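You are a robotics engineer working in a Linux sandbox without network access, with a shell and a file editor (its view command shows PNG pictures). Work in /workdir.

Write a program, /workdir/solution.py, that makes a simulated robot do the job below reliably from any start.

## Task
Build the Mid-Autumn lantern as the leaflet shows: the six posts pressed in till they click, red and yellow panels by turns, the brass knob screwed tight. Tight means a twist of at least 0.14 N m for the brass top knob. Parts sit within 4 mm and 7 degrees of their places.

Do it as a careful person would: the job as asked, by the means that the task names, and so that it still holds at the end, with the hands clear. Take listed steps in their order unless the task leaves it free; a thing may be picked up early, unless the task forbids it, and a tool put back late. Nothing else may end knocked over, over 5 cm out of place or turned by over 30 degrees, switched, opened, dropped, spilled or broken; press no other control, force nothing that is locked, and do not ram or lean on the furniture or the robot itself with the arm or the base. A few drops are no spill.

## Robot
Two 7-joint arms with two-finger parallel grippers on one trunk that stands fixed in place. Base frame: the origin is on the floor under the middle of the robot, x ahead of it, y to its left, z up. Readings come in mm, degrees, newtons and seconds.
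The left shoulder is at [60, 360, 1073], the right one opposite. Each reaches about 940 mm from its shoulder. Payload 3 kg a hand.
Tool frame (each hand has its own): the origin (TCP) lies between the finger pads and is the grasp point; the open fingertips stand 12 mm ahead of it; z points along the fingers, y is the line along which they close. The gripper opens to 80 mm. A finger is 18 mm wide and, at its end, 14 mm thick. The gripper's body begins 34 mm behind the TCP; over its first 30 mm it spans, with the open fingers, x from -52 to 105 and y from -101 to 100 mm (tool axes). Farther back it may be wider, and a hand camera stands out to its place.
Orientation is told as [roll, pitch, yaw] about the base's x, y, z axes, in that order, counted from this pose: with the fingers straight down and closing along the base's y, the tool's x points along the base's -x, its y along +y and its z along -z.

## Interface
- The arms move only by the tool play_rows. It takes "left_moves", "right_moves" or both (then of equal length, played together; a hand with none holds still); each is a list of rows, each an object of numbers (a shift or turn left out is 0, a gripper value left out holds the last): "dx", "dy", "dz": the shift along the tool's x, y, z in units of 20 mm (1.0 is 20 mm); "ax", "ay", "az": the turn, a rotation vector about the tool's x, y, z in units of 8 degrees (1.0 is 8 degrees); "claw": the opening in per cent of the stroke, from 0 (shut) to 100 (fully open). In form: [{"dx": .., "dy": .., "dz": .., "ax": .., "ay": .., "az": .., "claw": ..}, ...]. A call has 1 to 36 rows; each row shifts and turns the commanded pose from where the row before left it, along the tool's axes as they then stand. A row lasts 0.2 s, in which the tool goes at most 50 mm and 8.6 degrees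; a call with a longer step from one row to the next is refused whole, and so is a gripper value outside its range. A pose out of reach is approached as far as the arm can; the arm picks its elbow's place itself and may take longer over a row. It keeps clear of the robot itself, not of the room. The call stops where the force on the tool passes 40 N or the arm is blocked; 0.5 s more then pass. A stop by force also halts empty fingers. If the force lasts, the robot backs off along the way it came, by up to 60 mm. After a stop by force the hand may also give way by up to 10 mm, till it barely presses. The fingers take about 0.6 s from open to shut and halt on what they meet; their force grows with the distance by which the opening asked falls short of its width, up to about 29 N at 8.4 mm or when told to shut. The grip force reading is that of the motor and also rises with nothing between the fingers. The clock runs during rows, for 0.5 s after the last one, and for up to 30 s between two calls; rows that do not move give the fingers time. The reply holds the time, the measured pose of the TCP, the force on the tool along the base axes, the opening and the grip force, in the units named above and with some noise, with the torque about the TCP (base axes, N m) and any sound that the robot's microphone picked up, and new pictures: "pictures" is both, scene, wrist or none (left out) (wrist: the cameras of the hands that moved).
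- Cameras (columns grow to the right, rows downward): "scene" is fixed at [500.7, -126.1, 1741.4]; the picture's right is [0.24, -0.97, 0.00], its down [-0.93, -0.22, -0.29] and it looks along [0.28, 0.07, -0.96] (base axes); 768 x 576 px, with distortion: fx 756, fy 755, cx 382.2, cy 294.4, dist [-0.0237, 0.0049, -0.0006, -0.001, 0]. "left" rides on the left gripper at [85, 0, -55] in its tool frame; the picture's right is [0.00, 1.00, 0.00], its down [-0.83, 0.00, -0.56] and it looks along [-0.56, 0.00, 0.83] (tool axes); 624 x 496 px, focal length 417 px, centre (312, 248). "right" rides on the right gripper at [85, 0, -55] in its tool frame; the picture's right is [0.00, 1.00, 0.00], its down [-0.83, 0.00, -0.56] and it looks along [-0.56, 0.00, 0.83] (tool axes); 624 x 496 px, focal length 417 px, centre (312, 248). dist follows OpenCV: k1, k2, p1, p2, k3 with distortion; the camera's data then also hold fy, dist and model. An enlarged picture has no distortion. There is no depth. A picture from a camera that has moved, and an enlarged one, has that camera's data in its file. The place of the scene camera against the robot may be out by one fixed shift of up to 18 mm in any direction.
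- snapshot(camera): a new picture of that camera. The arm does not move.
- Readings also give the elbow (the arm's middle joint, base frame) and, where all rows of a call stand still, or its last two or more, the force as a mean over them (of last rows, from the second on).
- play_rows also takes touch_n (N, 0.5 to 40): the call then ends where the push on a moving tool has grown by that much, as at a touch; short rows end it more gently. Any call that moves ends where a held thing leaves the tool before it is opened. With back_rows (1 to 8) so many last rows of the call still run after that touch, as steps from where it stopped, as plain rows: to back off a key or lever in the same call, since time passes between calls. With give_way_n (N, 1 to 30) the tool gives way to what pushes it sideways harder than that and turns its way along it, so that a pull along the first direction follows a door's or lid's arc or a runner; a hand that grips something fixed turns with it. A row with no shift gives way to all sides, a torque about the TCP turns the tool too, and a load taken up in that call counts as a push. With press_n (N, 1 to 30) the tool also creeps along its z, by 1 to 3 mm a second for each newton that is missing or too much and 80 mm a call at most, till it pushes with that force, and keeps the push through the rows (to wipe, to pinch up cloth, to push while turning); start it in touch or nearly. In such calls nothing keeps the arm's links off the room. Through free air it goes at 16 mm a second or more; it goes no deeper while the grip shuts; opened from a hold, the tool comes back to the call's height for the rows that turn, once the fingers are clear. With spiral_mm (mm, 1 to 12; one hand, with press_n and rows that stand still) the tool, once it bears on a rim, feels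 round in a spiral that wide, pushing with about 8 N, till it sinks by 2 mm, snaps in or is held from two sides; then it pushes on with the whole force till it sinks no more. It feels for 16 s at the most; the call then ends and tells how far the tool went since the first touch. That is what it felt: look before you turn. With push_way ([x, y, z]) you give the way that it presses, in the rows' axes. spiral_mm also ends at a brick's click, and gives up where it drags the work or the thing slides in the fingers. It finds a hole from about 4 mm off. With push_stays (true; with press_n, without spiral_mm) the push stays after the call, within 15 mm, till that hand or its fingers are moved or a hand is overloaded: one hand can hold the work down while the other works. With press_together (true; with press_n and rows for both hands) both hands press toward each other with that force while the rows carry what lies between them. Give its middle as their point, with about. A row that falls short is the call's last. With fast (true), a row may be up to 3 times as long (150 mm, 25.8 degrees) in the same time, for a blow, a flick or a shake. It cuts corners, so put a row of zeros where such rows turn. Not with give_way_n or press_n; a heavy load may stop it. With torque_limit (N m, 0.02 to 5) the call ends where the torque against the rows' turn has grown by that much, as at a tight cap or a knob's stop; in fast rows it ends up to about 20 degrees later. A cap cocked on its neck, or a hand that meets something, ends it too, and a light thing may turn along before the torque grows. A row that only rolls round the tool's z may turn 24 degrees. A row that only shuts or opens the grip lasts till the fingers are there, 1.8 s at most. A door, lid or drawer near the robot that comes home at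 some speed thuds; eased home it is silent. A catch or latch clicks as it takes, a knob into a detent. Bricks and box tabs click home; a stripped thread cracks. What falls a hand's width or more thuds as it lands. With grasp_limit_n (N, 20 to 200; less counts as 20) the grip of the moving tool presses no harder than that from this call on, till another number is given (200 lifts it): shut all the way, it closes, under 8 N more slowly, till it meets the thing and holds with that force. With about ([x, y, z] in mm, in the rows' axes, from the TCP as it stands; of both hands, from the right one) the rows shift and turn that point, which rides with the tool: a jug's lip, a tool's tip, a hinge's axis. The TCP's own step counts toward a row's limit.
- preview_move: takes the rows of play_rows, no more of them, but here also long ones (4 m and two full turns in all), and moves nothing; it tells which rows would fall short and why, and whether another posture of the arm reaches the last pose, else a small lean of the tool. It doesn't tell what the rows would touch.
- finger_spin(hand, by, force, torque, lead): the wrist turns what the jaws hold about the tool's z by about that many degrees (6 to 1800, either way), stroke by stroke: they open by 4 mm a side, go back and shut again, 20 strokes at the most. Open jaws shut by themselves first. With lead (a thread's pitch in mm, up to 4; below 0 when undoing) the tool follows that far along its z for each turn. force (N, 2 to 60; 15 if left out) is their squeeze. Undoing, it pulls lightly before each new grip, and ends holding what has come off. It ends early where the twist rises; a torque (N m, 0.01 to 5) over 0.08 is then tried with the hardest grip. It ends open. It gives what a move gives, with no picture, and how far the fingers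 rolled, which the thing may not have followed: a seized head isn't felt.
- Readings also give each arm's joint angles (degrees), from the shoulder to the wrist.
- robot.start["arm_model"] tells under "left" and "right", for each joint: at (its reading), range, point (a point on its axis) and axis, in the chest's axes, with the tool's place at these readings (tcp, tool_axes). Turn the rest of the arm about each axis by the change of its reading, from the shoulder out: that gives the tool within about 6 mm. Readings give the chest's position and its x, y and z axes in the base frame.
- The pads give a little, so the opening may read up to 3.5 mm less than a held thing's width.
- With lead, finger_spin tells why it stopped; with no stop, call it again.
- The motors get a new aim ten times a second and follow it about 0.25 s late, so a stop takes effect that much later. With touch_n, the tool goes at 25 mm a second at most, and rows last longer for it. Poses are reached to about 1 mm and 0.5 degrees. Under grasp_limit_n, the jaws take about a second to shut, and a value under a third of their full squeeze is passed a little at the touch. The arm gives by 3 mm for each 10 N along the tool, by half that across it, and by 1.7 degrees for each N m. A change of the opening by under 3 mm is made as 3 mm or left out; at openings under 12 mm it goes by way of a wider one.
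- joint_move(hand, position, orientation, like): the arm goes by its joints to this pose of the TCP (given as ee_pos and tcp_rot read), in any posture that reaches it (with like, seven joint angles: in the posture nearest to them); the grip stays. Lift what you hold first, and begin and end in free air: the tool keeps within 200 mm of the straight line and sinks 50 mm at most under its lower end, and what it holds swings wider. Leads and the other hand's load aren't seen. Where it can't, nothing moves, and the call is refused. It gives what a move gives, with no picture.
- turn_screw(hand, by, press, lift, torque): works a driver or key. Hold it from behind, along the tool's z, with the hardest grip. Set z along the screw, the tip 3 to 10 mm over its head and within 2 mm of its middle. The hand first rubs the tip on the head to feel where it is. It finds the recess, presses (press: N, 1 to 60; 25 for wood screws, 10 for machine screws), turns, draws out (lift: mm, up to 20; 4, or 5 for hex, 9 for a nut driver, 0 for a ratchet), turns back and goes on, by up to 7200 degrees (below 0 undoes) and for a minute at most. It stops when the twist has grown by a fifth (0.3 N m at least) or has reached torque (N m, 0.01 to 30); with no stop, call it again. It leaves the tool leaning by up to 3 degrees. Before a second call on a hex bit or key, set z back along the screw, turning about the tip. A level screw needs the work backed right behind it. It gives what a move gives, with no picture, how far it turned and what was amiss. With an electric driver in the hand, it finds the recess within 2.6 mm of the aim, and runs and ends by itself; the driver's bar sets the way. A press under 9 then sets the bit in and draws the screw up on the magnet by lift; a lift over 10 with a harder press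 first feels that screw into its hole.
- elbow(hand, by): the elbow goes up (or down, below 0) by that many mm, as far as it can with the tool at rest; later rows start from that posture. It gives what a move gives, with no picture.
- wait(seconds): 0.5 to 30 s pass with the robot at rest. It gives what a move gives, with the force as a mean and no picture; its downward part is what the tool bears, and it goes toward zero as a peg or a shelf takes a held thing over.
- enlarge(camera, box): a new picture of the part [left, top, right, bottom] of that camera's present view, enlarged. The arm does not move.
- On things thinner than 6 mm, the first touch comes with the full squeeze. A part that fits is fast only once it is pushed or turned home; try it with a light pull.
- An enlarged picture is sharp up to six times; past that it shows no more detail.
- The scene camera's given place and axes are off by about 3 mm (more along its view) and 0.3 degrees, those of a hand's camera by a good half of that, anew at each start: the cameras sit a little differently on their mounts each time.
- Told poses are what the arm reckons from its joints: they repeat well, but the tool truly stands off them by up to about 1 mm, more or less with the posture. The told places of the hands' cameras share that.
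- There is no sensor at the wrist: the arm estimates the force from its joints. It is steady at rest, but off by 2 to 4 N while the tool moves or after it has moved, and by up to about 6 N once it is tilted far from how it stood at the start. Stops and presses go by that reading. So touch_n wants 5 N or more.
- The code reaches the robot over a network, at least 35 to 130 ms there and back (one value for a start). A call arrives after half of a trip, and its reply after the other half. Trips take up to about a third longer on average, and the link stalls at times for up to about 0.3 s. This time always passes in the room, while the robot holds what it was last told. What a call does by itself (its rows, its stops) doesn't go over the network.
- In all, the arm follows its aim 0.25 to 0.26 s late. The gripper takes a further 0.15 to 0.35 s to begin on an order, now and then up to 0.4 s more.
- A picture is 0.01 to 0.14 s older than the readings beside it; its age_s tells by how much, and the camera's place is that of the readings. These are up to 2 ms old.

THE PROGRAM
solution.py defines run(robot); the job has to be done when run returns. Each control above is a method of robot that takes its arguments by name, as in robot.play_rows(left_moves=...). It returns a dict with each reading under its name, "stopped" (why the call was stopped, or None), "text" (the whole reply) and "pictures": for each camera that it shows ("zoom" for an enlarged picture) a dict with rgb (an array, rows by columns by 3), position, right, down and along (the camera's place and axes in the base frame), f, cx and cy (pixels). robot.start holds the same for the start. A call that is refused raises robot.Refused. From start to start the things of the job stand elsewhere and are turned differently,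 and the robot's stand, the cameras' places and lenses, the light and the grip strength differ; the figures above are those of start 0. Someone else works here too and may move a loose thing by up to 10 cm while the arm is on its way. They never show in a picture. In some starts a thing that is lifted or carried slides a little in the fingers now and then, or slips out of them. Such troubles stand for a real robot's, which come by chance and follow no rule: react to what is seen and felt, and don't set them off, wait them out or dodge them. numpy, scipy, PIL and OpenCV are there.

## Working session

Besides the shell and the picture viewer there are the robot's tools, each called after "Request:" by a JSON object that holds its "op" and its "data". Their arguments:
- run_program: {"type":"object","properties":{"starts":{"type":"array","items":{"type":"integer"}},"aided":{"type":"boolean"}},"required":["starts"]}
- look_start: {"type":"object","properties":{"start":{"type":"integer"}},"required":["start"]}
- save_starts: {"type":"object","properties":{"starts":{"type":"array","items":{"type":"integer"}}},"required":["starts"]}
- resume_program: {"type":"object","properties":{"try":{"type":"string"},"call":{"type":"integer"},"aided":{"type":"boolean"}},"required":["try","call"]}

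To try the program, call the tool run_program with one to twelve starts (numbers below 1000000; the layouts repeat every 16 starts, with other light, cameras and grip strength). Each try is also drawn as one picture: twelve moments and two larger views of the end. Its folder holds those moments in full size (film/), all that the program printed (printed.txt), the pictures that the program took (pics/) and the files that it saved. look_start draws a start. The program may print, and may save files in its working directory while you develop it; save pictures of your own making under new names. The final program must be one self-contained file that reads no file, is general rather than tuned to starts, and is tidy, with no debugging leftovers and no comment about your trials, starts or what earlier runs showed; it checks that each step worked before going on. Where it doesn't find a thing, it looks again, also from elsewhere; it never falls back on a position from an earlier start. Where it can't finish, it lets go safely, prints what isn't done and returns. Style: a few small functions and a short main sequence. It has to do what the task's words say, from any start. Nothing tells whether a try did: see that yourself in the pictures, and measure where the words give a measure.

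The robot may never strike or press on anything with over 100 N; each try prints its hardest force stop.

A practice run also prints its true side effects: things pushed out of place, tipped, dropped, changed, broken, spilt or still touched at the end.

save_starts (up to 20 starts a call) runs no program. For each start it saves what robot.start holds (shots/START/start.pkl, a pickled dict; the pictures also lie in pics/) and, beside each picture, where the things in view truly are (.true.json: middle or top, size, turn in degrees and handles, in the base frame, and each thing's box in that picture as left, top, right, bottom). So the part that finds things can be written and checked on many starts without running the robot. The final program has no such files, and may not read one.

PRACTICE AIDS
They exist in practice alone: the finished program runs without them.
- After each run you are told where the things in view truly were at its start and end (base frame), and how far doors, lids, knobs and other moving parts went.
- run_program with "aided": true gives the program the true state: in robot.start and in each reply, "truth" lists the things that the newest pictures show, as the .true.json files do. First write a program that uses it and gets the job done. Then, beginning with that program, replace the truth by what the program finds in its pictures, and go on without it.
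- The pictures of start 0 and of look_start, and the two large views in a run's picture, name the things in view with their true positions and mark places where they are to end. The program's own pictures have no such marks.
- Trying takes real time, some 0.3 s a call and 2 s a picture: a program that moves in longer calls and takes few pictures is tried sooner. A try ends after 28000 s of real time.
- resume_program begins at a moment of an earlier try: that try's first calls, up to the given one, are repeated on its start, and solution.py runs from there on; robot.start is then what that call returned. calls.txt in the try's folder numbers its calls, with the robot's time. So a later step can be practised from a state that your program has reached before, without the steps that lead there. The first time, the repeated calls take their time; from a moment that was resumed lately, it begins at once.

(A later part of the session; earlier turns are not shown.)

Request:
{"op": "run_program", "data": {"starts": [32,34,36,38,39,40,41,43,44,45,46,47], "aided": true}}

```text
start 32: the program ran to its end; ended at 511 s after 285 calls; force stops 0; side effects: lan post1 is still touched; picture: runs/026_start32/film.png
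truly, at the start (base frame, mm): lantern base middle [824.0, -41.0, 822.0], turned -94.0 degrees; red silk panel middle [626.0, -97.0, 790.0], turned 9.0 degrees; yellow silk panel middle [644.0, -207.0, 790.0], turned 9.0 degrees; red silk panel middle [632.0, -132.0, 790.0], turned 9.0 degrees; shadow drum middle [664.0, 267.0, 759.0], turned 13.0 degrees; yellow silk panel middle [650.0, -244.0, 790.0], turned 9.0 degrees; red silk panel middle [638.0, -169.0, 790.0], turned 9.0 degrees; yellow silk panel middle [657.0, -284.0, 790.0], turned 9.0 degrees; green lantern roof middle [805.0, 195.0, 741.0], turned -90.0 degrees; electric candle middle [674.0, 192.0, 762.0], turned 8.0 degrees; six-sided top frame middle [655.0, 75.0, 727.0], turned -90.0 degrees; bamboo post middle [755.0, -202.0, 797.0], turned 3.0 degrees; bamboo post middle [757.0, -244.0, 797.0], turned 3.0 degrees; bamboo post middle [759.0, -286.0, 797.0], turned 3.0 degrees; bamboo post middle [761.0, -328.0, 797.0], turned 3.0 degrees; bamboo post middle [763.0, -370.0, 797.0], turned 3.0 degrees
truly, at the end (base frame, mm): lantern base middle [635.0, 30.0, 822.0], turned -72.0 degrees; yellow silk panel middle [644.0, -207.0, 790.0], turned 9.0 degrees; shadow drum middle [635.0, 31.0, 797.0], turned 122.0 degrees; yellow silk panel middle [650.0, -244.0, 790.0], turned 9.0 degrees; red silk panel middle [638.0, -169.0, 790.0], turned 9.0 degrees; yellow silk panel middle [657.0, -284.0, 790.0], turned 9.0 degrees; green lantern roof middle [805.0, 195.0, 741.0], turned -90.0 degrees; six-sided top frame middle [628.0, 209.0, 727.0], turned -90.0 degrees; bamboo post middle [702.0, 17.0, 917.0], turned 53.0 degrees; bamboo post middle [656.0, -34.0, 802.0], turned 3.0 degrees; bamboo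 post middle [569.0, 44.0, 802.0], turned 3.0 degrees; bamboo post middle [614.0, 95.0, 802.0], turned 4.0 degrees; bamboo post middle [680.0, 81.0, 802.0], turned 80.0 degrees; brass top knob middle [605.0, 328.0, 731.0], turned 122.0 degrees; panel rack middle [641.0, -189.0, 736.0], turned -81.0 degrees; lantern leaflet middle [1014.0, -120.0, 853.0], turned -90.0 degrees
TROUBLE install post 5 it is not between the fingers call 282
STOP still holds post 5

start 34: the program ran to its end; ended at 981 s after 568 calls; force stops 0; side effects: none; picture: runs/026_start34/film.png
truly, at the start (base frame, mm): lantern base middle [812.0, -80.0, 822.0], turned -90.0 degrees; red silk panel middle [676.0, -186.0, 790.0], turned -21.0 degrees; yellow silk panel middle [635.0, -290.0, 790.0], turned -21.0 degrees; red silk panel middle [663.0, -219.0, 790.0], turned -21.0 degrees; shadow drum middle [757.0, 324.0, 759.0], turned -176.0 degrees; yellow silk panel middle [621.0, -325.0, 790.0], turned -21.0 degrees; red silk panel middle [649.0, -254.0, 790.0], turned -21.0 degrees; yellow silk panel middle [606.0, -363.0, 790.0], turned -21.0 degrees; green lantern roof middle [805.0, 145.0, 741.0], turned -90.0 degrees; electric candle middle [680.0, 253.0, 762.0], turned -50.0 degrees; six-sided top frame middle [616.0, 107.0, 727.0], turned -159.0 degrees; bamboo post middle [870.0, -220.0, 797.0], turned -6.0 degrees; bamboo post middle [866.0, -262.0, 797.0], turned -6.0 degrees; bamboo post middle [861.0, -304.0, 797.0], turned -6.0 degrees; bamboo post middle [857.0, -345.0, 797.0], turned -6.0 degrees; bamboo post middle [853.0, -387.0, 797.0], turned -6.0 degrees
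truly, at the end (base frame, mm): lantern base middle [633.0, -50.0, 822.0], turned -76.0 degrees; shadow drum middle [632.0, -50.0, 797.0], turned -163.0 degrees; green lantern roof middle [632.0, -50.0, 891.0], turned -86.0 degrees; electric candle middle [633.0, -50.0, 778.0], turned 57.0 degrees; six-sided top frame middle [633.0, -49.0, 863.0], turned -136.0 degrees; bamboo post middle [649.0, -116.0, 802.0], turned 89.0 degrees; brass top knob middle [696.0, -139.0, 731.0], turned -6.0 degrees; black lead middle [632.0, 462.0, 723.0]; toffee middle [612.0, -590.0, 728.0], turned -90.0 degrees; panel rack middle [642.0, -271.0, 736.0], turned -111.0 degrees; black plug middle [721.0, 416.0, 726.0], turned -90.0 degrees; black plug middle [720.0, 508.0, 725.0], turned -90.0 degrees; nougat middle [696.0, -590.0, 728.0], turned -90.0 degrees; yellow plug middle [723.0, 567.0, 726.0], turned -90.0 degrees
TROUBLE bring_base_near it is not between the fingers call 96
done

start 36: the program ran to its end; ended at 922 s after 559 calls; force stops 0; side effects: none; picture: runs/026_start36/film.png
truly, at the start (base frame, mm): lantern base middle [815.0, -23.0, 822.0], turned -92.0 degrees; red silk panel middle [676.0, -141.0, 790.0], turned -19.0 degrees; yellow silk panel middle [640.0, -247.0, 790.0], turned -19.0 degrees; red silk panel middle [665.0, -175.0, 790.0], turned -19.0 degrees; shadow drum middle [655.0, 227.0, 759.0], turned -7.0 degrees; yellow silk panel middle [628.0, -283.0, 790.0], turned -19.0 degrees; red silk panel middle [653.0, -211.0, 790.0], turned -19.0 degrees; yellow silk panel middle [615.0, -321.0, 790.0], turned -19.0 degrees; green lantern roof middle [805.0, 195.0, 741.0], turned -90.0 degrees; electric candle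 middle [783.0, 384.0, 762.0], turned -22.0 degrees; six-sided top frame middle [628.0, 50.0, 727.0], turned 6.0 degrees; bamboo post middle [863.0, -195.0, 797.0], turned -11.0 degrees; bamboo post middle [855.0, -237.0, 797.0], turned -11.0 degrees; bamboo post middle [847.0, -278.0, 797.0], turned -11.0 degrees; bamboo post middle [839.0, -319.0, 797.0], turned -11.0 degrees; bamboo post middle [832.0, -360.0, 797.0], turned -11.0 degrees
truly, at the end (base frame, mm): lantern base middle [630.0, -16.0, 822.0], turned -73.0 degrees; bamboo post middle [563.0, -1.0, 802.0], turned 18.0 degrees; brass top knob middle [587.0, 330.0, 731.0], turned 45.0 degrees; black plug middle [721.0, 466.0, 726.0], turned -90.0 degrees; black lead middle [632.0, 512.0, 723.0]; black plug middle [720.0, 558.0, 725.0], turned -90.0 degrees; toffee middle [612.0, -540.0, 728.0], turned -90.0 degrees; yellow plug middle [723.0, 617.0, 726.0], turned -90.0 degrees; nougat middle [696.0, -540.0, 728.0], turned -90.0 degrees; sweets tray leaflet middle [984.0, 300.0, 853.0], turned 90.0 degrees; panel rack middle [651.0, -229.0, 736.0], turned -110.0 degrees
TROUBLE install drum the left arm did not get there: stopped in row 4 (left hand): the held thing left the tool; the comm call 56
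TROUBLE bring_base_near it is not where it was call 126
TROUBLE stand_knob the left arm did not get there: stopped in row 6 (left hand): the held thing left the tool; the comm call 546
TROUBLE stand_knob the left arm did not get there: out of reach call 554
TROUBLE stand_knob the left arm did not get there: out of reach call 555
TROUBLE stand_knob the left arm did not get there: out of reach call 556
STOP gave up

start 38: the program ran to its end; ended at 403 s after 207 calls; force stops 0; side effects: lan post5 is still touched; picture: runs/026_start38/film.png
truly, at the start (base frame, mm): lantern base middle [818.0, -138.0, 822.0], turned -92.0 degrees; red silk panel middle [687.0, -274.0, 790.0], turned -18.0 degrees; yellow silk panel middle [653.0, -380.0, 790.0], turned -18.0 degrees; red silk panel middle [676.0, -308.0, 790.0], turned -18.0 degrees; shadow drum middle [612.0, 216.0, 759.0], turned 99.0 degrees; yellow silk panel middle [641.0, -416.0, 790.0], turned -18.0 degrees; red silk panel middle [664.0, -344.0, 790.0], turned -18.0 degrees; yellow silk panel middle [628.0, -454.0, 790.0], turned -18.0 degrees; green lantern roof middle [805.0, 95.0, 741.0], turned -90.0 degrees; electric candle middle [618.0, 82.0, 762.0], turned 127.0 degrees; six-sided top frame middle [652.0, -44.0, 727.0], turned -90.0 degrees; bamboo post middle [792.0, -267.0, 797.0], turned 0.0 degrees; bamboo post middle [792.0, -309.0, 797.0], turned 0.0 degrees; bamboo post middle [792.0, -351.0, 797.0], turned 0.0 degrees; bamboo post middle [792.0, -393.0, 797.0], turned 0.0 degrees; bamboo post middle [792.0, -435.0, 797.0], turned 0.0 degrees
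truly, at the end (base frame, mm): lantern base middle [635.0, -98.0, 822.0], turned -82.0 degrees; red silk panel middle [687.0, -274.0, 790.0], turned -18.0 degrees; yellow silk panel middle [653.0, -380.0, 790.0], turned -18.0 degrees; red silk panel middle [676.0, -308.0, 790.0], turned -18.0 degrees; shadow drum middle [635.0, -98.0, 798.0], turned 49.0 degrees; yellow silk panel middle [641.0, -416.0, 790.0], turned -18.0 degrees; red silk panel middle [664.0, -344.0, 790.0], turned -18.0 degrees; yellow silk panel middle [628.0, -454.0, 790.0], turned -18.0 degrees; green lantern roof middle [805.0, 95.0, 741.0], turned -90.0 degrees; electric candle middle [635.0, -98.0, 778.0], turned 131.0 degrees; six-sided top frame middle [629.0, 79.0, 727.0], turned -90.0 degrees; bamboo post middle [792.0, -267.0, 797.0], turned 0.0 degrees; bamboo post middle [792.0, -309.0, 797.0], turned 0.0 degrees; bamboo post middle [792.0, -351.0, 797.0], turned 0.0 degrees; bamboo post middle [792.0, -393.0, 797.0], turned 0.0 degrees; bamboo post middle [626.0, -30.0, 802.0], turned -7.0 degrees
TROUBLE bring_base_near the left arm did not get there: stopped in row 9 (left hand): the held thing left the tool; the comm call 96
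TROUBLE install post 1 it did not click call 204
STOP still holds post 1

start 39: the program ran to its end; ended at 1151 s after 572 calls; force stops 0; side effects: none; picture: runs/026_start39/film.png
truly, at the start (base frame, mm): lantern base middle [822.0, -95.0, 822.0], turned -85.0 degrees; red silk panel middle [667.0, -301.0, 790.0], turned 17.0 degrees; yellow silk panel middle [699.0, -408.0, 790.0], turned 17.0 degrees; red silk panel middle [677.0, -335.0, 790.0], turned 17.0 degrees; shadow drum middle [718.0, 284.0, 759.0], turned 148.0 degrees; yellow silk panel middle [710.0, -445.0, 790.0], turned 17.0 degrees; red silk panel middle [688.0, -372.0, 790.0], turned 17.0 degrees; yellow silk panel middle [721.0, -483.0, 790.0], turned 17.0 degrees; green lantern roof middle [805.0, 145.0, 741.0], turned -90.0 degrees; electric candle middle [586.0, 184.0, 762.0], turned 128.0 degrees; six-sided top frame middle [631.0, 47.0, 727.0], turned -86.0 degrees; bamboo post middle [841.0, -221.0, 797.0], turned 0.0 degrees; bamboo post middle [842.0, -263.0, 797.0], turned 0.0 degrees; bamboo post middle [842.0, -305.0, 797.0], turned 0.0 degrees; bamboo post middle [842.0, -347.0, 797.0], turned 0.0 degrees; bamboo post middle [843.0, -389.0, 797.0], turned 0.0 degrees
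truly, at the end (base frame, mm): lantern base middle [631.0, -99.0, 822.0], turned -22.0 degrees; red silk panel middle [611.0, -150.0, 794.0], turned -22.0 degrees; red silk panel middle [685.0, -90.0, 794.0], turned 98.0 degrees; yellow silk panel middle [669.0, -148.0, 794.0], turned 38.0 degrees; green lantern roof middle [630.0, -99.0, 891.0], turned -55.0 degrees; six-sided top frame middle [630.0, -99.0, 863.0], turned 98.0 degrees; bamboo post middle [694.0, -124.0, 802.0], turned 67.0 degrees; bamboo post middle [641.0, -166.0, 802.0], turned 67.0 degrees; bamboo post middle [577.0, -141.0, 802.0], turned 67.0 degrees; brass top knob middle [631.0, -99.0, 928.0], turned -1.0 degrees; black lead middle [632.0, 462.0, 723.0]; toffee middle [612.0, -590.0, 728.0], turned -90.0 degrees; panel rack middle [694.0, -392.0, 736.0], turned -73.0 degrees; black plug middle [721.0, 416.0, 726.0], turned -90.0 degrees; black plug middle [720.0, 508.0, 725.0], turned -90.0 degrees; nougat middle [696.0, -590.0, 728.0], turned -90.0 degrees
TROUBLE bring_base_near it is not between the fingers call 81
TROUBLE install panel 5 the right arm did not get there: out of reach call 435
done

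start 40: the program ran to its end; ended at 143 s after 79 calls; force stops 0; side effects: none; picture: runs/026_start40/film.png
truly, at the start (base frame, mm): lantern base middle [821.0, -21.0, 822.0], turned -85.0 degrees; red silk panel middle [667.0, -126.0, 790.0], turned 5.0 degrees; yellow silk panel middle [677.0, -238.0, 790.0], turned 5.0 degrees; red silk panel middle [670.0, -162.0, 790.0], turned 5.0 degrees; shadow drum middle [741.0, 347.0, 759.0], turned 46.0 degrees; yellow silk panel middle [680.0, -275.0, 790.0], turned 5.0 degrees; red silk panel middle [673.0, -200.0, 790.0], turned 5.0 degrees; yellow silk panel middle [683.0, -315.0, 790.0], turned 5.0 degrees; green lantern roof middle [790.0, 192.0, 741.0], turned -83.0 degrees; electric candle middle [617.0, 229.0, 762.0], turned 157.0 degrees; six-sided top frame middle [610.0, 50.0, 727.0], turned 93.0 degrees; bamboo post middle [767.0, -213.0, 797.0], turned 8.0 degrees; bamboo post middle [773.0, -255.0, 797.0], turned 8.0 degrees; bamboo post middle [779.0, -296.0, 797.0], turned 8.0 degrees; bamboo post middle [785.0, -338.0, 797.0], turned 8.0 degrees; bamboo post middle [792.0, -380.0, 797.0], turned 8.0 degrees
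truly, at the end (base frame, mm): lantern base middle [821.0, -21.0, 822.0], turned -85.0 degrees; red silk panel middle [667.0, -126.0, 790.0], turned 5.0 degrees; yellow silk panel middle [677.0, -238.0, 790.0], turned 5.0 degrees; red silk panel middle [670.0, -162.0, 790.0], turned 5.0 degrees; shadow drum middle [741.0, 347.0, 759.0], turned 46.0 degrees; yellow silk panel middle [680.0, -275.0, 790.0], turned 5.0 degrees; red silk panel middle [673.0, -200.0, 790.0], turned 5.0 degrees; yellow silk panel middle [683.0, -315.0, 790.0], turned 5.0 degrees; green lantern roof middle [790.0, 192.0, 741.0], turned -83.0 degrees; electric candle middle [617.0, 229.0, 762.0], turned 157.0 degrees; six-sided top frame middle [610.0, 50.0, 727.0], turned 93.0 degrees; bamboo post middle [767.0, -213.0, 797.0], turned 8.0 degrees; bamboo post middle [773.0, -255.0, 797.0], turned 8.0 degrees; bamboo post middle [779.0, -296.0, 797.0], turned 8.0 degrees; bamboo post middle [785.0, -338.0, 797.0], turned 8.0 degrees; bamboo post middle [792.0, -380.0, 797.0], turned 8.0 degrees
TROUBLE install candle it is not where it was call 27
TROUBLE install candle it is not where it was call 45
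TROUBLE install candle it is not where it was call 63
STOP not found drum

start 41: the program ran to its end; ended at 1039 s after 537 calls; force stops 0; side effects: none; picture: runs/026_start41/film.png
truly, at the start (base frame, mm): lantern base middle [820.0, -20.0, 822.0], turned -89.0 degrees; red silk panel middle [664.0, -170.0, 790.0], turned -7.0 degrees; yellow silk panel middle [649.0, -281.0, 790.0], turned -7.0 degrees; red silk panel middle [659.0, -205.0, 790.0], turned -7.0 degrees; shadow drum middle [639.0, 410.0, 759.0], turned 101.0 degrees; yellow silk panel middle [644.0, -318.0, 790.0], turned -7.0 degrees; red silk panel middle [654.0, -243.0, 790.0], turned -7.0 degrees; yellow silk panel middle [639.0, -358.0, 790.0], turned -7.0 degrees; green lantern roof middle [805.0, 195.0, 741.0], turned -90.0 degrees; electric candle middle [693.0, 316.0, 762.0], turned 148.0 degrees; six-sided top frame middle [655.0, 75.0, 727.0], turned -90.0 degrees; bamboo post middle [762.0, -216.0, 797.0], turned 22.0 degrees; bamboo post middle [778.0, -255.0, 797.0], turned 22.0 degrees; bamboo post middle [793.0, -294.0, 797.0], turned 22.0 degrees; bamboo post middle [809.0, -333.0, 797.0], turned 22.0 degrees; bamboo post middle [825.0, -372.0, 797.0], turned 22.0 degrees
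truly, at the end (base frame, mm): lantern base middle [637.0, -39.0, 822.0], turned -112.0 degrees; red silk panel middle [585.0, -19.0, 794.0], turned -112.0 degrees; yellow silk panel middle [593.0, -73.0, 794.0], turned -52.0 degrees; red silk panel middle [645.0, -93.0, 794.0], turned 8.0 degrees; shadow drum middle [636.0, -39.0, 797.0], turned 21.0 degrees; yellow silk panel middle [688.0, -59.0, 794.0], turned 68.0 degrees; yellow silk panel middle [629.0, 16.0, 794.0], turned 8.0 degrees; green lantern roof middle [636.0, -39.0, 891.0], turned 34.0 degrees; electric candle middle [637.0, -39.0, 778.0], turned -158.0 degrees; six-sided top frame middle [637.0, -39.0, 863.0], turned -112.0 degrees; bamboo post middle [679.0, -92.0, 802.0], turned 10.0 degrees; bamboo post middle [611.0, -102.0, 802.0], turned -37.0 degrees; bamboo post middle [569.0, -49.0, 802.0], turned -37.0 degrees; bamboo post middle [594.0, 15.0, 802.0], turned -49.0 degrees; brass top knob middle [637.0, -39.0, 928.0], turned -125.0 degrees; toffee middle [612.0, -540.0, 728.0], turned -90.0 degrees
File "solution.py", line 1067, in run
    for h in bench.hands: h.rest()
                          ~~~~~~^^
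  File "solution.py", line 490, in rest
    self.travel([480, 450 * self.sign, 1080, 0, 0])
    ~~~~~~~~~~~^^^^^^^^^^^^^^^^^^^^^^^^^^^^^^^^^^^^
  File "solution.py", line 484, in travel
    self.move(*self.route(np.array(pose, float), hang))
    ~~~~~~~~~^^^^^^^^^^^^^^^^^^^^^^^^^^^^^^^^^^^^^^^^^^
  File "solution.py", line 467, in move
    raise Trouble(f"the {self.side} arm did not get there: {stopped or 'out of reach'}")
<run_path>.Trouble: the left arm did not get there: out of reach

start 43: the program ran to its end; ended at 437 s after 228 calls; force stops 0; side effects: lan post6 is still touched; picture: runs/026_start43/film.png
truly, at the start (base frame, mm): lantern base middle [816.0, -74.0, 822.0], turned -90.0 degrees; red silk panel middle [683.0, -251.0, 790.0], turned -10.0 degrees; yellow silk panel middle [664.0, -362.0, 790.0], turned -10.0 degrees; red silk panel middle [677.0, -287.0, 790.0], turned -10.0 degrees; shadow drum middle [666.0, 279.0, 759.0], turned 52.0 degrees; yellow silk panel middle [658.0, -399.0, 790.0], turned -10.0 degrees; red silk panel middle [671.0, -324.0, 790.0], turned -10.0 degrees; yellow silk panel middle [651.0, -439.0, 790.0], turned -10.0 degrees; green lantern roof middle [805.0, 145.0, 741.0], turned -90.0 degrees; electric candle middle [662.0, 142.0, 762.0], turned -82.0 degrees; six-sided top frame middle [652.0, 19.0, 727.0], turned -88.0 degrees; bamboo post middle [786.0, -250.0, 797.0], turned 8.0 degrees; bamboo post middle [791.0, -292.0, 797.0], turned 8.0 degrees; bamboo post middle [797.0, -334.0, 797.0], turned 8.0 degrees; bamboo post middle [802.0, -375.0, 797.0], turned 8.0 degrees; bamboo post middle [808.0, -417.0, 797.0], turned 8.0 degrees
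truly, at the end (base frame, mm): lantern base middle [634.0, -99.0, 822.0], turned -80.0 degrees; red silk panel middle [683.0, -251.0, 790.0], turned -10.0 degrees; yellow silk panel middle [664.0, -362.0, 790.0], turned -10.0 degrees; red silk panel middle [677.0, -287.0, 790.0], turned -10.0 degrees; shadow drum middle [634.0, -99.0, 797.0], turned 153.0 degrees; yellow silk panel middle [658.0, -399.0, 790.0], turned -10.0 degrees; red silk panel middle [671.0, -324.0, 790.0], turned -10.0 degrees; yellow silk panel middle [651.0, -439.0, 790.0], turned -10.0 degrees; green lantern roof middle [805.0, 145.0, 741.0], turned -90.0 degrees; electric candle middle [633.0, -99.0, 778.0], turned 18.0 degrees; six-sided top frame middle [630.0, 91.0, 727.0], turned -90.0 degrees; bamboo post middle [786.0, -250.0, 797.0], turned 8.0 degrees; bamboo post middle [791.0, -292.0, 797.0], turned 8.0 degrees; bamboo post middle [797.0, -334.0, 797.0], turned 8.0 degrees; bamboo post middle [802.0, -375.0, 797.0], turned 8.0 degrees; bamboo post middle [808.0, -417.0, 797.0], turned 8.0 degrees
TROUBLE bring_base_near it is not where it was call 109
TROUBLE install post 0 it does not go into its place call 225
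STOP still holds post 0

start 44: the program ran to its end; ended at 1159 s after 656 calls; force stops 0; side effects: none; picture: runs/026_start44/film.png
truly, at the start (base frame, mm): lantern base middle [797.0, 20.0, 822.0], turned -89.0 degrees; red silk panel middle [601.0, -121.0, 790.0], turned -2.0 degrees; yellow silk panel middle [597.0, -233.0, 790.0], turned -2.0 degrees; red silk panel middle [600.0, -157.0, 790.0], turned -2.0 degrees; shadow drum middle [628.0, 359.0, 759.0], turned 5.0 degrees; yellow silk panel middle [595.0, -271.0, 790.0], turned -2.0 degrees; red silk panel middle [599.0, -195.0, 790.0], turned -2.0 degrees; yellow silk panel middle [594.0, -311.0, 790.0], turned -2.0 degrees; green lantern roof middle [805.0, 245.0, 741.0], turned -90.0 degrees; electric candle middle [784.0, 406.0, 762.0], turned 96.0 degrees; six-sided top frame middle [626.0, 141.0, 727.0], turned -97.0 degrees; bamboo post middle [747.0, -154.0, 797.0], turned 9.0 degrees; bamboo post middle [753.0, -195.0, 797.0], turned 9.0 degrees; bamboo post middle [759.0, -237.0, 797.0], turned 9.0 degrees; bamboo post middle [766.0, -278.0, 797.0], turned 9.0 degrees; bamboo post middle [772.0, -320.0, 797.0], turned 9.0 degrees
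truly, at the end (base frame, mm): lantern base middle [633.0, 0.0, 822.0], turned -73.0 degrees; red silk panel middle [580.0, -15.0, 794.0], turned -73.0 degrees; yellow silk panel middle [593.0, 38.0, 794.0], turned 47.0 degrees; red silk panel middle [647.0, 61.0, 794.0], turned -13.0 degrees; shadow drum middle [634.0, 0.0, 797.0], turned 122.0 degrees; yellow silk panel middle [620.0, -57.0, 794.0], turned -13.0 degrees; red silk panel middle [676.0, -41.0, 794.0], turned 47.0 degrees; green lantern roof middle [633.0, -1.0, 891.0], turned 94.0 degrees; six-sided top frame middle [633.0, 0.0, 863.0], turned 47.0 degrees; bamboo post middle [699.0, -15.0, 802.0], turned 44.0 degrees; bamboo post middle [653.0, -65.0, 802.0], turned 2.0 degrees; bamboo post middle [567.0, 16.0, 802.0], turned 2.0 degrees; bamboo post middle [614.0, 65.0, 802.0], turned 3.0 degrees; bamboo post middle [680.0, 50.0, 802.0], turned 31.0 degrees; brass top knob middle [775.0, 145.0, 731.0], turned -162.0 degrees; toffee middle [612.0, -490.0, 728.0], turned -90.0 degrees
TROUBLE install roof the left arm did not get there: stopped in row 4 (left hand): the held thing left the tool; the comm call 532
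TROUBLE stand_knob the left arm did not get there: out of reach call 597
done

start 45: the program ran to its end; ended at 282 s after 145 calls; force stops 0; side effects: none; picture: runs/026_start45/film.png
truly, at the start (base frame, mm): lantern base middle [819.0, -35.0, 822.0], turned -88.0 degrees; red silk panel middle [658.0, -117.0, 790.0], turned 3.0 degrees; yellow silk panel middle [664.0, -229.0, 790.0], turned 3.0 degrees; red silk panel middle [660.0, -153.0, 790.0], turned 3.0 degrees; shadow drum middle [723.0, 336.0, 759.0], turned 1.0 degrees; yellow silk panel middle [665.0, -267.0, 790.0], turned 3.0 degrees; red silk panel middle [662.0, -191.0, 790.0], turned 3.0 degrees; yellow silk panel middle [667.0, -307.0, 790.0], turned 3.0 degrees; green lantern roof middle [805.0, 195.0, 741.0], turned -90.0 degrees; electric candle middle [668.0, 238.0, 762.0], turned -3.0 degrees; six-sided top frame middle [637.0, 107.0, 727.0], turned -98.0 degrees; bamboo post middle [768.0, -162.0, 797.0], turned 1.0 degrees; bamboo post middle [769.0, -204.0, 797.0], turned 1.0 degrees; bamboo post middle [769.0, -246.0, 797.0], turned 1.0 degrees; bamboo post middle [770.0, -288.0, 797.0], turned 1.0 degrees; bamboo post middle [771.0, -330.0, 797.0], turned 1.0 degrees
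truly, at the end (base frame, mm): lantern base middle [635.0, 9.0, 822.0], turned -72.0 degrees; red silk panel middle [658.0, -117.0, 790.0], turned 3.0 degrees; yellow silk panel middle [664.0, -229.0, 790.0], turned 3.0 degrees; red silk panel middle [660.0, -153.0, 790.0], turned 3.0 degrees; shadow drum middle [635.0, 9.0, 797.0], turned 1.0 degrees; yellow silk panel middle [665.0, -267.0, 790.0], turned 3.0 degrees; red silk panel middle [662.0, -191.0, 790.0], turned 3.0 degrees; yellow silk panel middle [667.0, -307.0, 790.0], turned 3.0 degrees; green lantern roof middle [805.0, 195.0, 741.0], turned -90.0 degrees; electric candle middle [634.0, 9.0, 778.0], turned 105.0 degrees; six-sided top frame middle [631.0, 200.0, 727.0], turned 90.0 degrees; bamboo post middle [768.0, -162.0, 797.0], turned 1.0 degrees; bamboo post middle [769.0, -204.0, 797.0], turned 1.0 degrees; bamboo post middle [769.0, -246.0, 797.0], turned 1.0 degrees; bamboo post middle [770.0, -288.0, 797.0], turned 1.0 degrees; bamboo post middle [771.0, -330.0, 797.0], turned 1.0 degrees
TROUBLE install post 0 the right arm did not get there: stopped in row 4 (right hand): the held thing left the tool; the co call 136
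STOP lost post 0

start 46: the program ran to its end; ended at 317 s after 152 calls; force stops 0; side effects: lan post6 is still touched; picture: runs/026_start46/film.png
truly, at the start (base frame, mm): lantern base middle [802.0, -133.0, 822.0], turned -77.0 degrees; red silk panel middle [647.0, -321.0, 790.0], turned 24.0 degrees; yellow silk panel middle [692.0, -423.0, 790.0], turned 24.0 degrees; red silk panel middle [661.0, -353.0, 790.0], turned 24.0 degrees; shadow drum middle [717.0, 260.0, 759.0], turned -53.0 degrees; yellow silk panel middle [708.0, -457.0, 790.0], turned 24.0 degrees; red silk panel middle [677.0, -388.0, 790.0], turned 24.0 degrees; yellow silk panel middle [724.0, -494.0, 790.0], turned 24.0 degrees; green lantern roof middle [794.0, 113.0, 741.0], turned -89.0 degrees; electric candle middle [603.0, 127.0, 762.0], turned -150.0 degrees; six-sided top frame middle [617.0, -48.0, 727.0], turned 86.0 degrees; bamboo post middle [834.0, -278.0, 797.0], turned -1.0 degrees; bamboo post middle [834.0, -320.0, 797.0], turned -1.0 degrees; bamboo post middle [833.0, -362.0, 797.0], turned -1.0 degrees; bamboo post middle [832.0, -404.0, 797.0], turned -1.0 degrees; bamboo post middle [832.0, -446.0, 797.0], turned -1.0 degrees
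truly, at the end (base frame, mm): lantern base middle [634.0, -101.0, 822.0], turned -81.0 degrees; red silk panel middle [647.0, -321.0, 790.0], turned 24.0 degrees; yellow silk panel middle [692.0, -423.0, 790.0], turned 24.0 degrees; red silk panel middle [661.0, -353.0, 790.0], turned 24.0 degrees; shadow drum middle [634.0, -100.0, 798.0], turned -149.0 degrees; yellow silk panel middle [708.0, -457.0, 790.0], turned 24.0 degrees; red silk panel middle [677.0, -388.0, 790.0], turned 24.0 degrees; yellow silk panel middle [724.0, -494.0, 790.0], turned 24.0 degrees; green lantern roof middle [794.0, 113.0, 741.0], turned -89.0 degrees; electric candle middle [635.0, -100.0, 778.0], turned -63.0 degrees; six-sided top frame middle [630.0, 161.0, 727.0], turned 90.0 degrees; bamboo post middle [834.0, -278.0, 797.0], turned -1.0 degrees; bamboo post middle [834.0, -320.0, 797.0], turned -1.0 degrees; bamboo post middle [833.0, -362.0, 797.0], turned -1.0 degrees; bamboo post middle [832.0, -404.0, 797.0], turned -1.0 degrees; bamboo post middle [832.0, -446.0, 797.0], turned -1.0 degrees
TROUBLE install post 0 it did not click call 149
STOP still holds post 0

start 47: the program ran to its end; ended at 640 s after 407 calls; force stops 0; side effects: lan panel4 is still touched; picture: runs/026_start47/film.png
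truly, at the start (base frame, mm): lantern base middle [792.0, -46.0, 822.0], turned -85.0 degrees; red silk panel middle [684.0, -181.0, 790.0], turned -11.0 degrees; yellow silk panel middle [662.0, -290.0, 790.0], turned -11.0 degrees; red silk panel middle [677.0, -216.0, 790.0], turned -11.0 degrees; shadow drum middle [701.0, 400.0, 759.0], turned 46.0 degrees; yellow silk panel middle [655.0, -328.0, 790.0], turned -11.0 degrees; red silk panel middle [670.0, -253.0, 790.0], turned -11.0 degrees; yellow silk panel middle [647.0, -367.0, 790.0], turned -11.0 degrees; green lantern roof middle [805.0, 195.0, 741.0], turned -90.0 degrees; electric candle middle [593.0, 334.0, 762.0], turned -112.0 degrees; six-sided top frame middle [608.0, 165.0, 727.0], turned -165.0 degrees; bamboo post middle [848.0, -177.0, 797.0], turned 5.0 degrees; bamboo post middle [851.0, -218.0, 797.0], turned 5.0 degrees; bamboo post middle [855.0, -260.0, 797.0], turned 5.0 degrees; bamboo post middle [858.0, -302.0, 797.0], turned 5.0 degrees; bamboo post middle [862.0, -344.0, 797.0], turned 5.0 degrees
truly, at the end (base frame, mm): lantern base middle [634.0, -51.0, 822.0], turned -77.0 degrees; red silk panel middle [649.0, 2.0, 794.0], turned 163.0 degrees; yellow silk panel middle [664.0, -290.0, 790.0], turned -10.0 degrees; red silk panel middle [677.0, -97.0, 794.0], turned -137.0 degrees; shadow drum middle [634.0, -51.0, 797.0], turned 61.0 degrees; yellow silk panel middle [574.0, -21.0, 915.0], turned 44.0 degrees; red silk panel middle [580.0, -64.0, 794.0], turned -77.0 degrees; yellow silk panel middle [649.0, -368.0, 790.0], turned -10.0 degrees; green lantern roof middle [805.0, 195.0, 741.0], turned -90.0 degrees; electric candle middle [634.0, -51.0, 778.0],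 turned 22.0 degrees; six-sided top frame middle [608.0, 165.0, 727.0], turned -165.0 degrees; bamboo post middle [699.0, -71.0, 802.0], turned 119.0 degrees; bamboo post middle [649.0, -118.0, 802.0], turned 59.0 degrees; bamboo post middle [584.0, -98.0, 802.0], turned 29.0 degrees; bamboo post middle [568.0, -32.0, 802.0], turned 29.0 degrees; bamboo post middle [618.0, 15.0, 802.0], turned -46.0 degrees
TROUBLE install panel 3 it does not go into its place call 404
STOP still holds panel 3
```

```bash
cd /workdir && ls && wc -l src/*.py dev/*.py && cat src/a_geometry.py src/b_vision.py
```

```text
dev
pics
runs
shots
solution.py
src
start0
tmp
   68 src/a_geometry.py
  177 src/b_vision.py
  107 src/c_parts.py
  182 src/d_hand.py
  133 src/e_bench.py
  128 src/f_carry.py
   77 src/f_room.py
   87 src/g_lantern.py
   19 src/z_main.py
    5 dev/build.py
   13 dev/data.py
   49 dev/dry.py
   42 dev/e1.py
   27 dev/e2.py
   38 dev/e3.py
   61 dev/e4.py
    8 dev/e5.py
   22 dev/findall.py
   43 dev/hooks.py
   53 dev/lib0.py
   37 dev/load.py
   61 dev/meas.py
   11 dev/mont.py
    7 dev/showsurv.py
   10 dev/views.py
    5 dev/x1.py
   48 dev/x10.py
   22 dev/x2.py
   36 dev/x3.py
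   25 dev/x4.py
   15 dev/x5.py
    7 dev/x6.py
    6 dev/x7.py
   16 dev/x8.py
   11 dev/x9.py
 1656 total
"""Builds the Mid-Autumn lantern: candle, drum, posts, panels, frame, roof, knob.

Lengths are in mm and angles in degrees. The place of a thing is a 4x4 matrix whose origin
is the middle of its foot. A pose of a hand is (x, y, z, yaw, pitch).
"""
import itertools
from collections import namedtuple

import cv2
import numpy as np
from numpy.linalg import inv, norm
from scipy.optimize import least_squares
from scipy.spatial import KDTree
from scipy.spatial.transform import Rotation

TABLE, TABLE_EDGE = 720.0, 540.0  # height of its top, and x of its front
SIXTHS = range(0, 360, 60)


class Trouble(Exception):
    """A step did not work."""


class NoWay(Trouble):
    """There is no room or reach for a move; nothing has been touched."""


# ---------------------------------------------------------------- geometry

def place(x=0.0, y=0.0, z=0.0, yaw=0.0, pitch=0.0, roll=0.0):
    matrix = np.eye(4)
    matrix[:3, :3] = Rotation.from_euler("xyz", [roll, pitch, yaw], degrees=True).as_matrix()
    matrix[:3, 3] = x, y, z
    return matrix


def tool(pose):
    return place(*pose) @ np.diag([-1.0, 1.0, -1.0, 1.0])


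def apply(matrix, points):
    return np.asarray(points, float) @ matrix[:3, :3].T + matrix[:3, 3]


def heading(vector):
    return np.degrees(np.arctan2(vector[1], vector[0]))


def wrap(angle, period=360):
    return (angle + period / 2) % period - period / 2


def polar(radius, angle, z=0.0):
    angle = np.radians(angle)
    return np.stack(np.broadcast_arrays(radius * np.cos(angle), radius * np.sin(angle), z), -1)


def ring(radius, z, count=12, start=0):
    return polar(radius, start + np.arange(count) * 360 / count, z)


def grid(xs, ys, zs):
    return np.array(list(itertools.product(*map(np.atleast_1d, (xs, ys, zs)))), float)


def unit(vectors):
    return vectors / (norm(vectors, axis=-1, keepdims=True) + 1e-9)


# ---------------------------------------------------------------- pictures

class View:
    """A picture, with the means to tell where a point shows in it and what colour is there."""

    def __init__(self, picture, white, mount):
        self.told_eye = np.array(picture["position"], float)
        self.told_axes = np.array([picture["right"], picture["down"], picture["along"]], float)
        self.f, self.centre = picture["f"], np.array([picture["cx"], picture["cy"]]) - 0.5
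        self.rgb = cv2.GaussianBlur((picture["rgb"] + np.float32(8)) / np.float32(white), (0, 0), 0.9)
        self.size = np.array(self.rgb.shape[1::-1])
        self.correct(mount)
        r, g, b = np.log(self.rgb).transpose(2, 0, 1)
        above = lambda value, limit, blur: np.clip((value - limit) / blur + 0.5, 0, 1)
        self.colours = {
            "red": above(r - g + 0.9 * np.minimum(b - g, 0), 0.13, 0.08),
            "green": above(g - r, 0.13, 0.1),
            "gold": above(g - b, 0.25, 0.12) * above(r - g, 0.05, 0.08),
            "white": above(g, 0.08, 0.1) * above(r - g, 0.045, 0.04) * above(b - g, -0.25, 0.1),
        }
        self.colours["brass"] = np.maximum(self.colours["gold"], self.colours["white"])  # it may gleam
        self.colours["bare"] = above(-np.hypot(r - g, b - g), -0.13, 0.06) * (1 - self.colours["white"])

    def correct(self, mount):
        self.eye = self.told_eye + mount[:3] @ self.told_axes
        self.axes = Rotation.from_rotvec(mount[3:], degrees=True).as_matrix() @ self.told_axes

    def pixels(self, points):
        local = (points - self.eye) @ self.axes.T
        return self.centre + self.f * local[..., :2] / np.maximum(local[..., 2:], 1)

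    def shows(self, pixels):
        return ((pixels >= 1) & (pixels <= self.size - 2)).all(-1)

    def colour(self, name, points):
        """How much each point has the named colour; NaN where it is out of sight or behind the open fingers."""
        pixels = self.pixels(points)
        across, down = np.moveaxis((pixels - self.centre) / self.f, -1, 0)
        u, v = np.moveaxis(np.clip(pixels + 0.5, 0, self.size - 1).astype(int), -1, 0)
        return np.where(self.shows(pixels) & ((down < 0.27) | (abs(across) < 0.36)), self.colours[name][v, u], np.nan)


def table_colour(picture):
    pixels = picture["rgb"][100:350].reshape(-1, 3) + 8.0
    white = np.median(pixels, 0)
    for limit in (0.2, 0.1, 0.07):
        white = np.median(pixels[np.ptp(np.log(pixels / white), axis=1) < limit], 0)
    return white


def likeness(views, marks, spots):
    """For each spot (x, y, yaw): how well the marks (colour, weight, points) match, up to 1."""
    cos, sin = np.cos(np.radians(spots[:, 2:])), np.sin(np.radians(spots[:, 2:]))
    score = 0
    for colour, weight, (x, y, z) in [(c, w, p.T) for c, w, p in marks]:
        points = np.stack(np.broadcast_arrays(
            spots[:, :1] + cos * x - sin * y, spots[:, 1:2] + sin * x + cos * y, TABLE + z), -1)
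        found = np.hstack([view.colour(colour, points) for view in views])
        match = np.nansum(found if weight > 0 else 1 - found, 1)
        score += abs(weight) * match / np.maximum(np.isfinite(found).sum(1), 0.9 * len(x))
    return score / sum(abs(weight) for _, weight, _ in marks)


def search(views, marks, period, area):
    """The place on the table where the marks match best, and how well they do."""
    spots = grid(np.arange(*area[0], 5), np.arange(*area[1], 5), 0)
    seed = likeness(views, marks[:1], spots)
    spots = spots[np.argsort(-seed)[:1 + (seed > 0.7 * seed.max()).sum()]]
    spots = (spots[:, None] + grid(0, 0, np.arange(0, period, 6))).reshape(-1, 3)
    for step in (2.5, 1.2, 0.6, 0):
        scores = np.hstack([likeness(views, marks, spots[i:i + 4000]) for i in range(0, len(spots), 4000)])
        best = spots[np.argsort(-scores)[:30]]
        around = (-step, 0, step)
        spots = (best[:, None] + grid(around, around, around if period > 6 else 0)).reshape(-1, 3)
    return place(*best[0, :2], TABLE, best[0, 2]), scores.max()


# An edge is a row of: point (3), direction (3), radius, tone (3), facing (3).
# Seen from the camera the thing lies to the left of the direction and is stronger in the tone.
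# With a radius the point lies on an axis, and the edge is the outline of a rod round it.
# An edge with a facing shows only from that side.

def edges(points, directions, tone, radius=0.0, facing=(0, 0, 0)):
    rows = np.zeros((len(points), 13))
    rows[:, :3], rows[:, 3:6], rows[:, 6], rows[:, 7:10], rows[:, 10:] = points, directions, radius, tone, facing
    return rows


def circle(radius, z, tone, count=32, middle=(0, 0, 0), side=0):
    """A rim seen from above; with side 1 only its near half, with -1 only its far half."""
    facing = side * ring(1, 0, count)
    return edges(ring(radius, z, count) + middle, ring(1, 0, count, 90), tone, facing=facing)


def line(start, end, tone, count=12, radius=0.0):
    return edges(np.linspace(start, end, count), unit(np.subtract(end, start)), tone, radius)


def rod(radius, low, high, tone, count=12):
    ends = (0, 0, low), (0, 0, high)
    return np.vstack([line(*ends, tone, count, radius), line(*ends[::-1], tone, count, radius)])


def outline(view, model, at):
    """The pixels of a model's edges, the way out of the thing there, and pixels per mm."""
    points, along = apply(at, model[:, :3]), model[:, 3:6] @ at[:3, :3].T
    sight = points - view.eye
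    points = points + model[:, 6:7] * unit(np.cross(sight, along))
    pixels = view.pixels(points)
    tangent = unit(view.pixels(points + 0.01 * along) - pixels)
    shown = view.shows(pixels) & ((unit(sight) * (model[:, 10:] @ at[:3, :3].T)).sum(1) <= 0)
    return pixels, tangent[:, ::-1] * (-1, 1), shown * view.f / np.maximum(sight @ view.axes[2], 1)


def tones(view, pixels, weights):
    u, v = np.moveaxis(pixels, -1, 0).astype("f4")
    return (cv2.remap(view.rgb, u, v, cv2.INTER_LINEAR, borderMode=cv2.BORDER_REPLICATE) * weights).sum(2)


def trace(view, model, at, window):
    """Looks for each edge within the window (mm). Gives pixel, normal, mm per pixel (0: not seen) and if in view."""
    pixels, normals, scale = outline(view, model, at)
    reach = np.maximum(window * scale, 2)[:, None]
    stride = np.ceil(reach / 9)
    steps = np.arange(-11, 12) * stride
    profile = tones(view, pixels[:, None] + normals[:, None] * steps[..., None], model[:, None, 7:10])
    drop, steps = profile[:, :-2] - profile[:, 2:], steps[:, 1:-1]
    peak = np.argmax(np.where(abs(steps) <= reach, drop * np.exp(-0.5 * (steps / reach) ** 2), -9), 1)
    a, b, c = (drop[np.arange(len(peak)), peak + i] for i in (-1, 0, 1))
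    offset = stride[:, 0] * (peak - 10 + np.clip(0.5 * (a - c) / (a - 2 * b + c - 1e-9), -0.5, 0.5))
    seen = (b > 0.9 * np.maximum(a, c)) & (b > 0.035) & (scale > 0)
    return pixels + normals * offset[:, None], normals, seen / np.maximum(scale, 1e-9), scale > 0


def shifted(view, model, at, reach):
    """The place within reach (mm) along the thing's x and y where its edges show best."""
    pixels, normals, scale = outline(view, model, at)
    slopes = [outline(view, model, at @ place(*step))[0] - pixels for step in ((1, 0), (0, 1))]
    shifts = grid(np.arange(-reach, reach, 0.35), np.arange(-reach, reach, 0.35), 0)
    pixels = pixels + np.tensordot(shifts[:, :2], slopes, 1)
    span = normals * np.maximum(0.3 * scale, 1.5)[:, None]
    drop = tones(view, pixels - span, model[:, 7:10]) - tones(view, pixels + span, model[:, 7:10])
    return at @ place(*shifts[np.argmax((np.clip(drop, -0.03, 0.12) * (scale > 0)).sum(1))])


def fit(views, model, at, play, window=4.0, mount=None):
    """Fits a model's edges to the pictures.

    play tells how far the thing may be from its given place: along and about its own x, y, z.
    With mount, the camera's mounting is fitted too. Gives the place and the share of edges that agree.
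    """
    play = np.r_[play, np.zeros(6) if mount is None else (2, 2, 2, 0.5, 0.5, 0.5)]
    free = play > 0

    def unpack(x):
        full = np.zeros(12)
        full[free] = x * play[free]
        if mount is not None:
            mount[:] = full[6:]
            for view in views:
                view.correct(mount)
        return at @ place(*full[:3], *full[5:2:-1])

    def gaps(x):
        now = unpack(x)
        return np.concatenate([((outline(view, model, now)[0] - found) * normals).sum(1) * scale
                               for view, (found, normals, scale, _) in zip(views, traces)])

    x = np.zeros(free.sum())
    for width in window * np.array([1, 0.7, 0.45, 0.25, 0.15]) + 0.2:
        traces = [trace(view, model, unpack(x), width) for view in views]
        soft = lambda gap: width / 4 * np.sign(gap) * np.sqrt(np.log1p((4 * gap / width) ** 2))
        x = least_squares(lambda x: np.r_[soft(gaps(x)), 0.15 * x], x, diff_step=1e-4, x_scale=1 / play[free]).x
    seen, shown = (np.concatenate([t[i] for t in traces]) for i in (2, 3))
    agree = (seen > 0) & (abs(gaps(x)) < 0.25 + 0.5 * seen)
    return unpack(x), agree.sum() / max(shown.sum(), 0.4 * len(shown))
```

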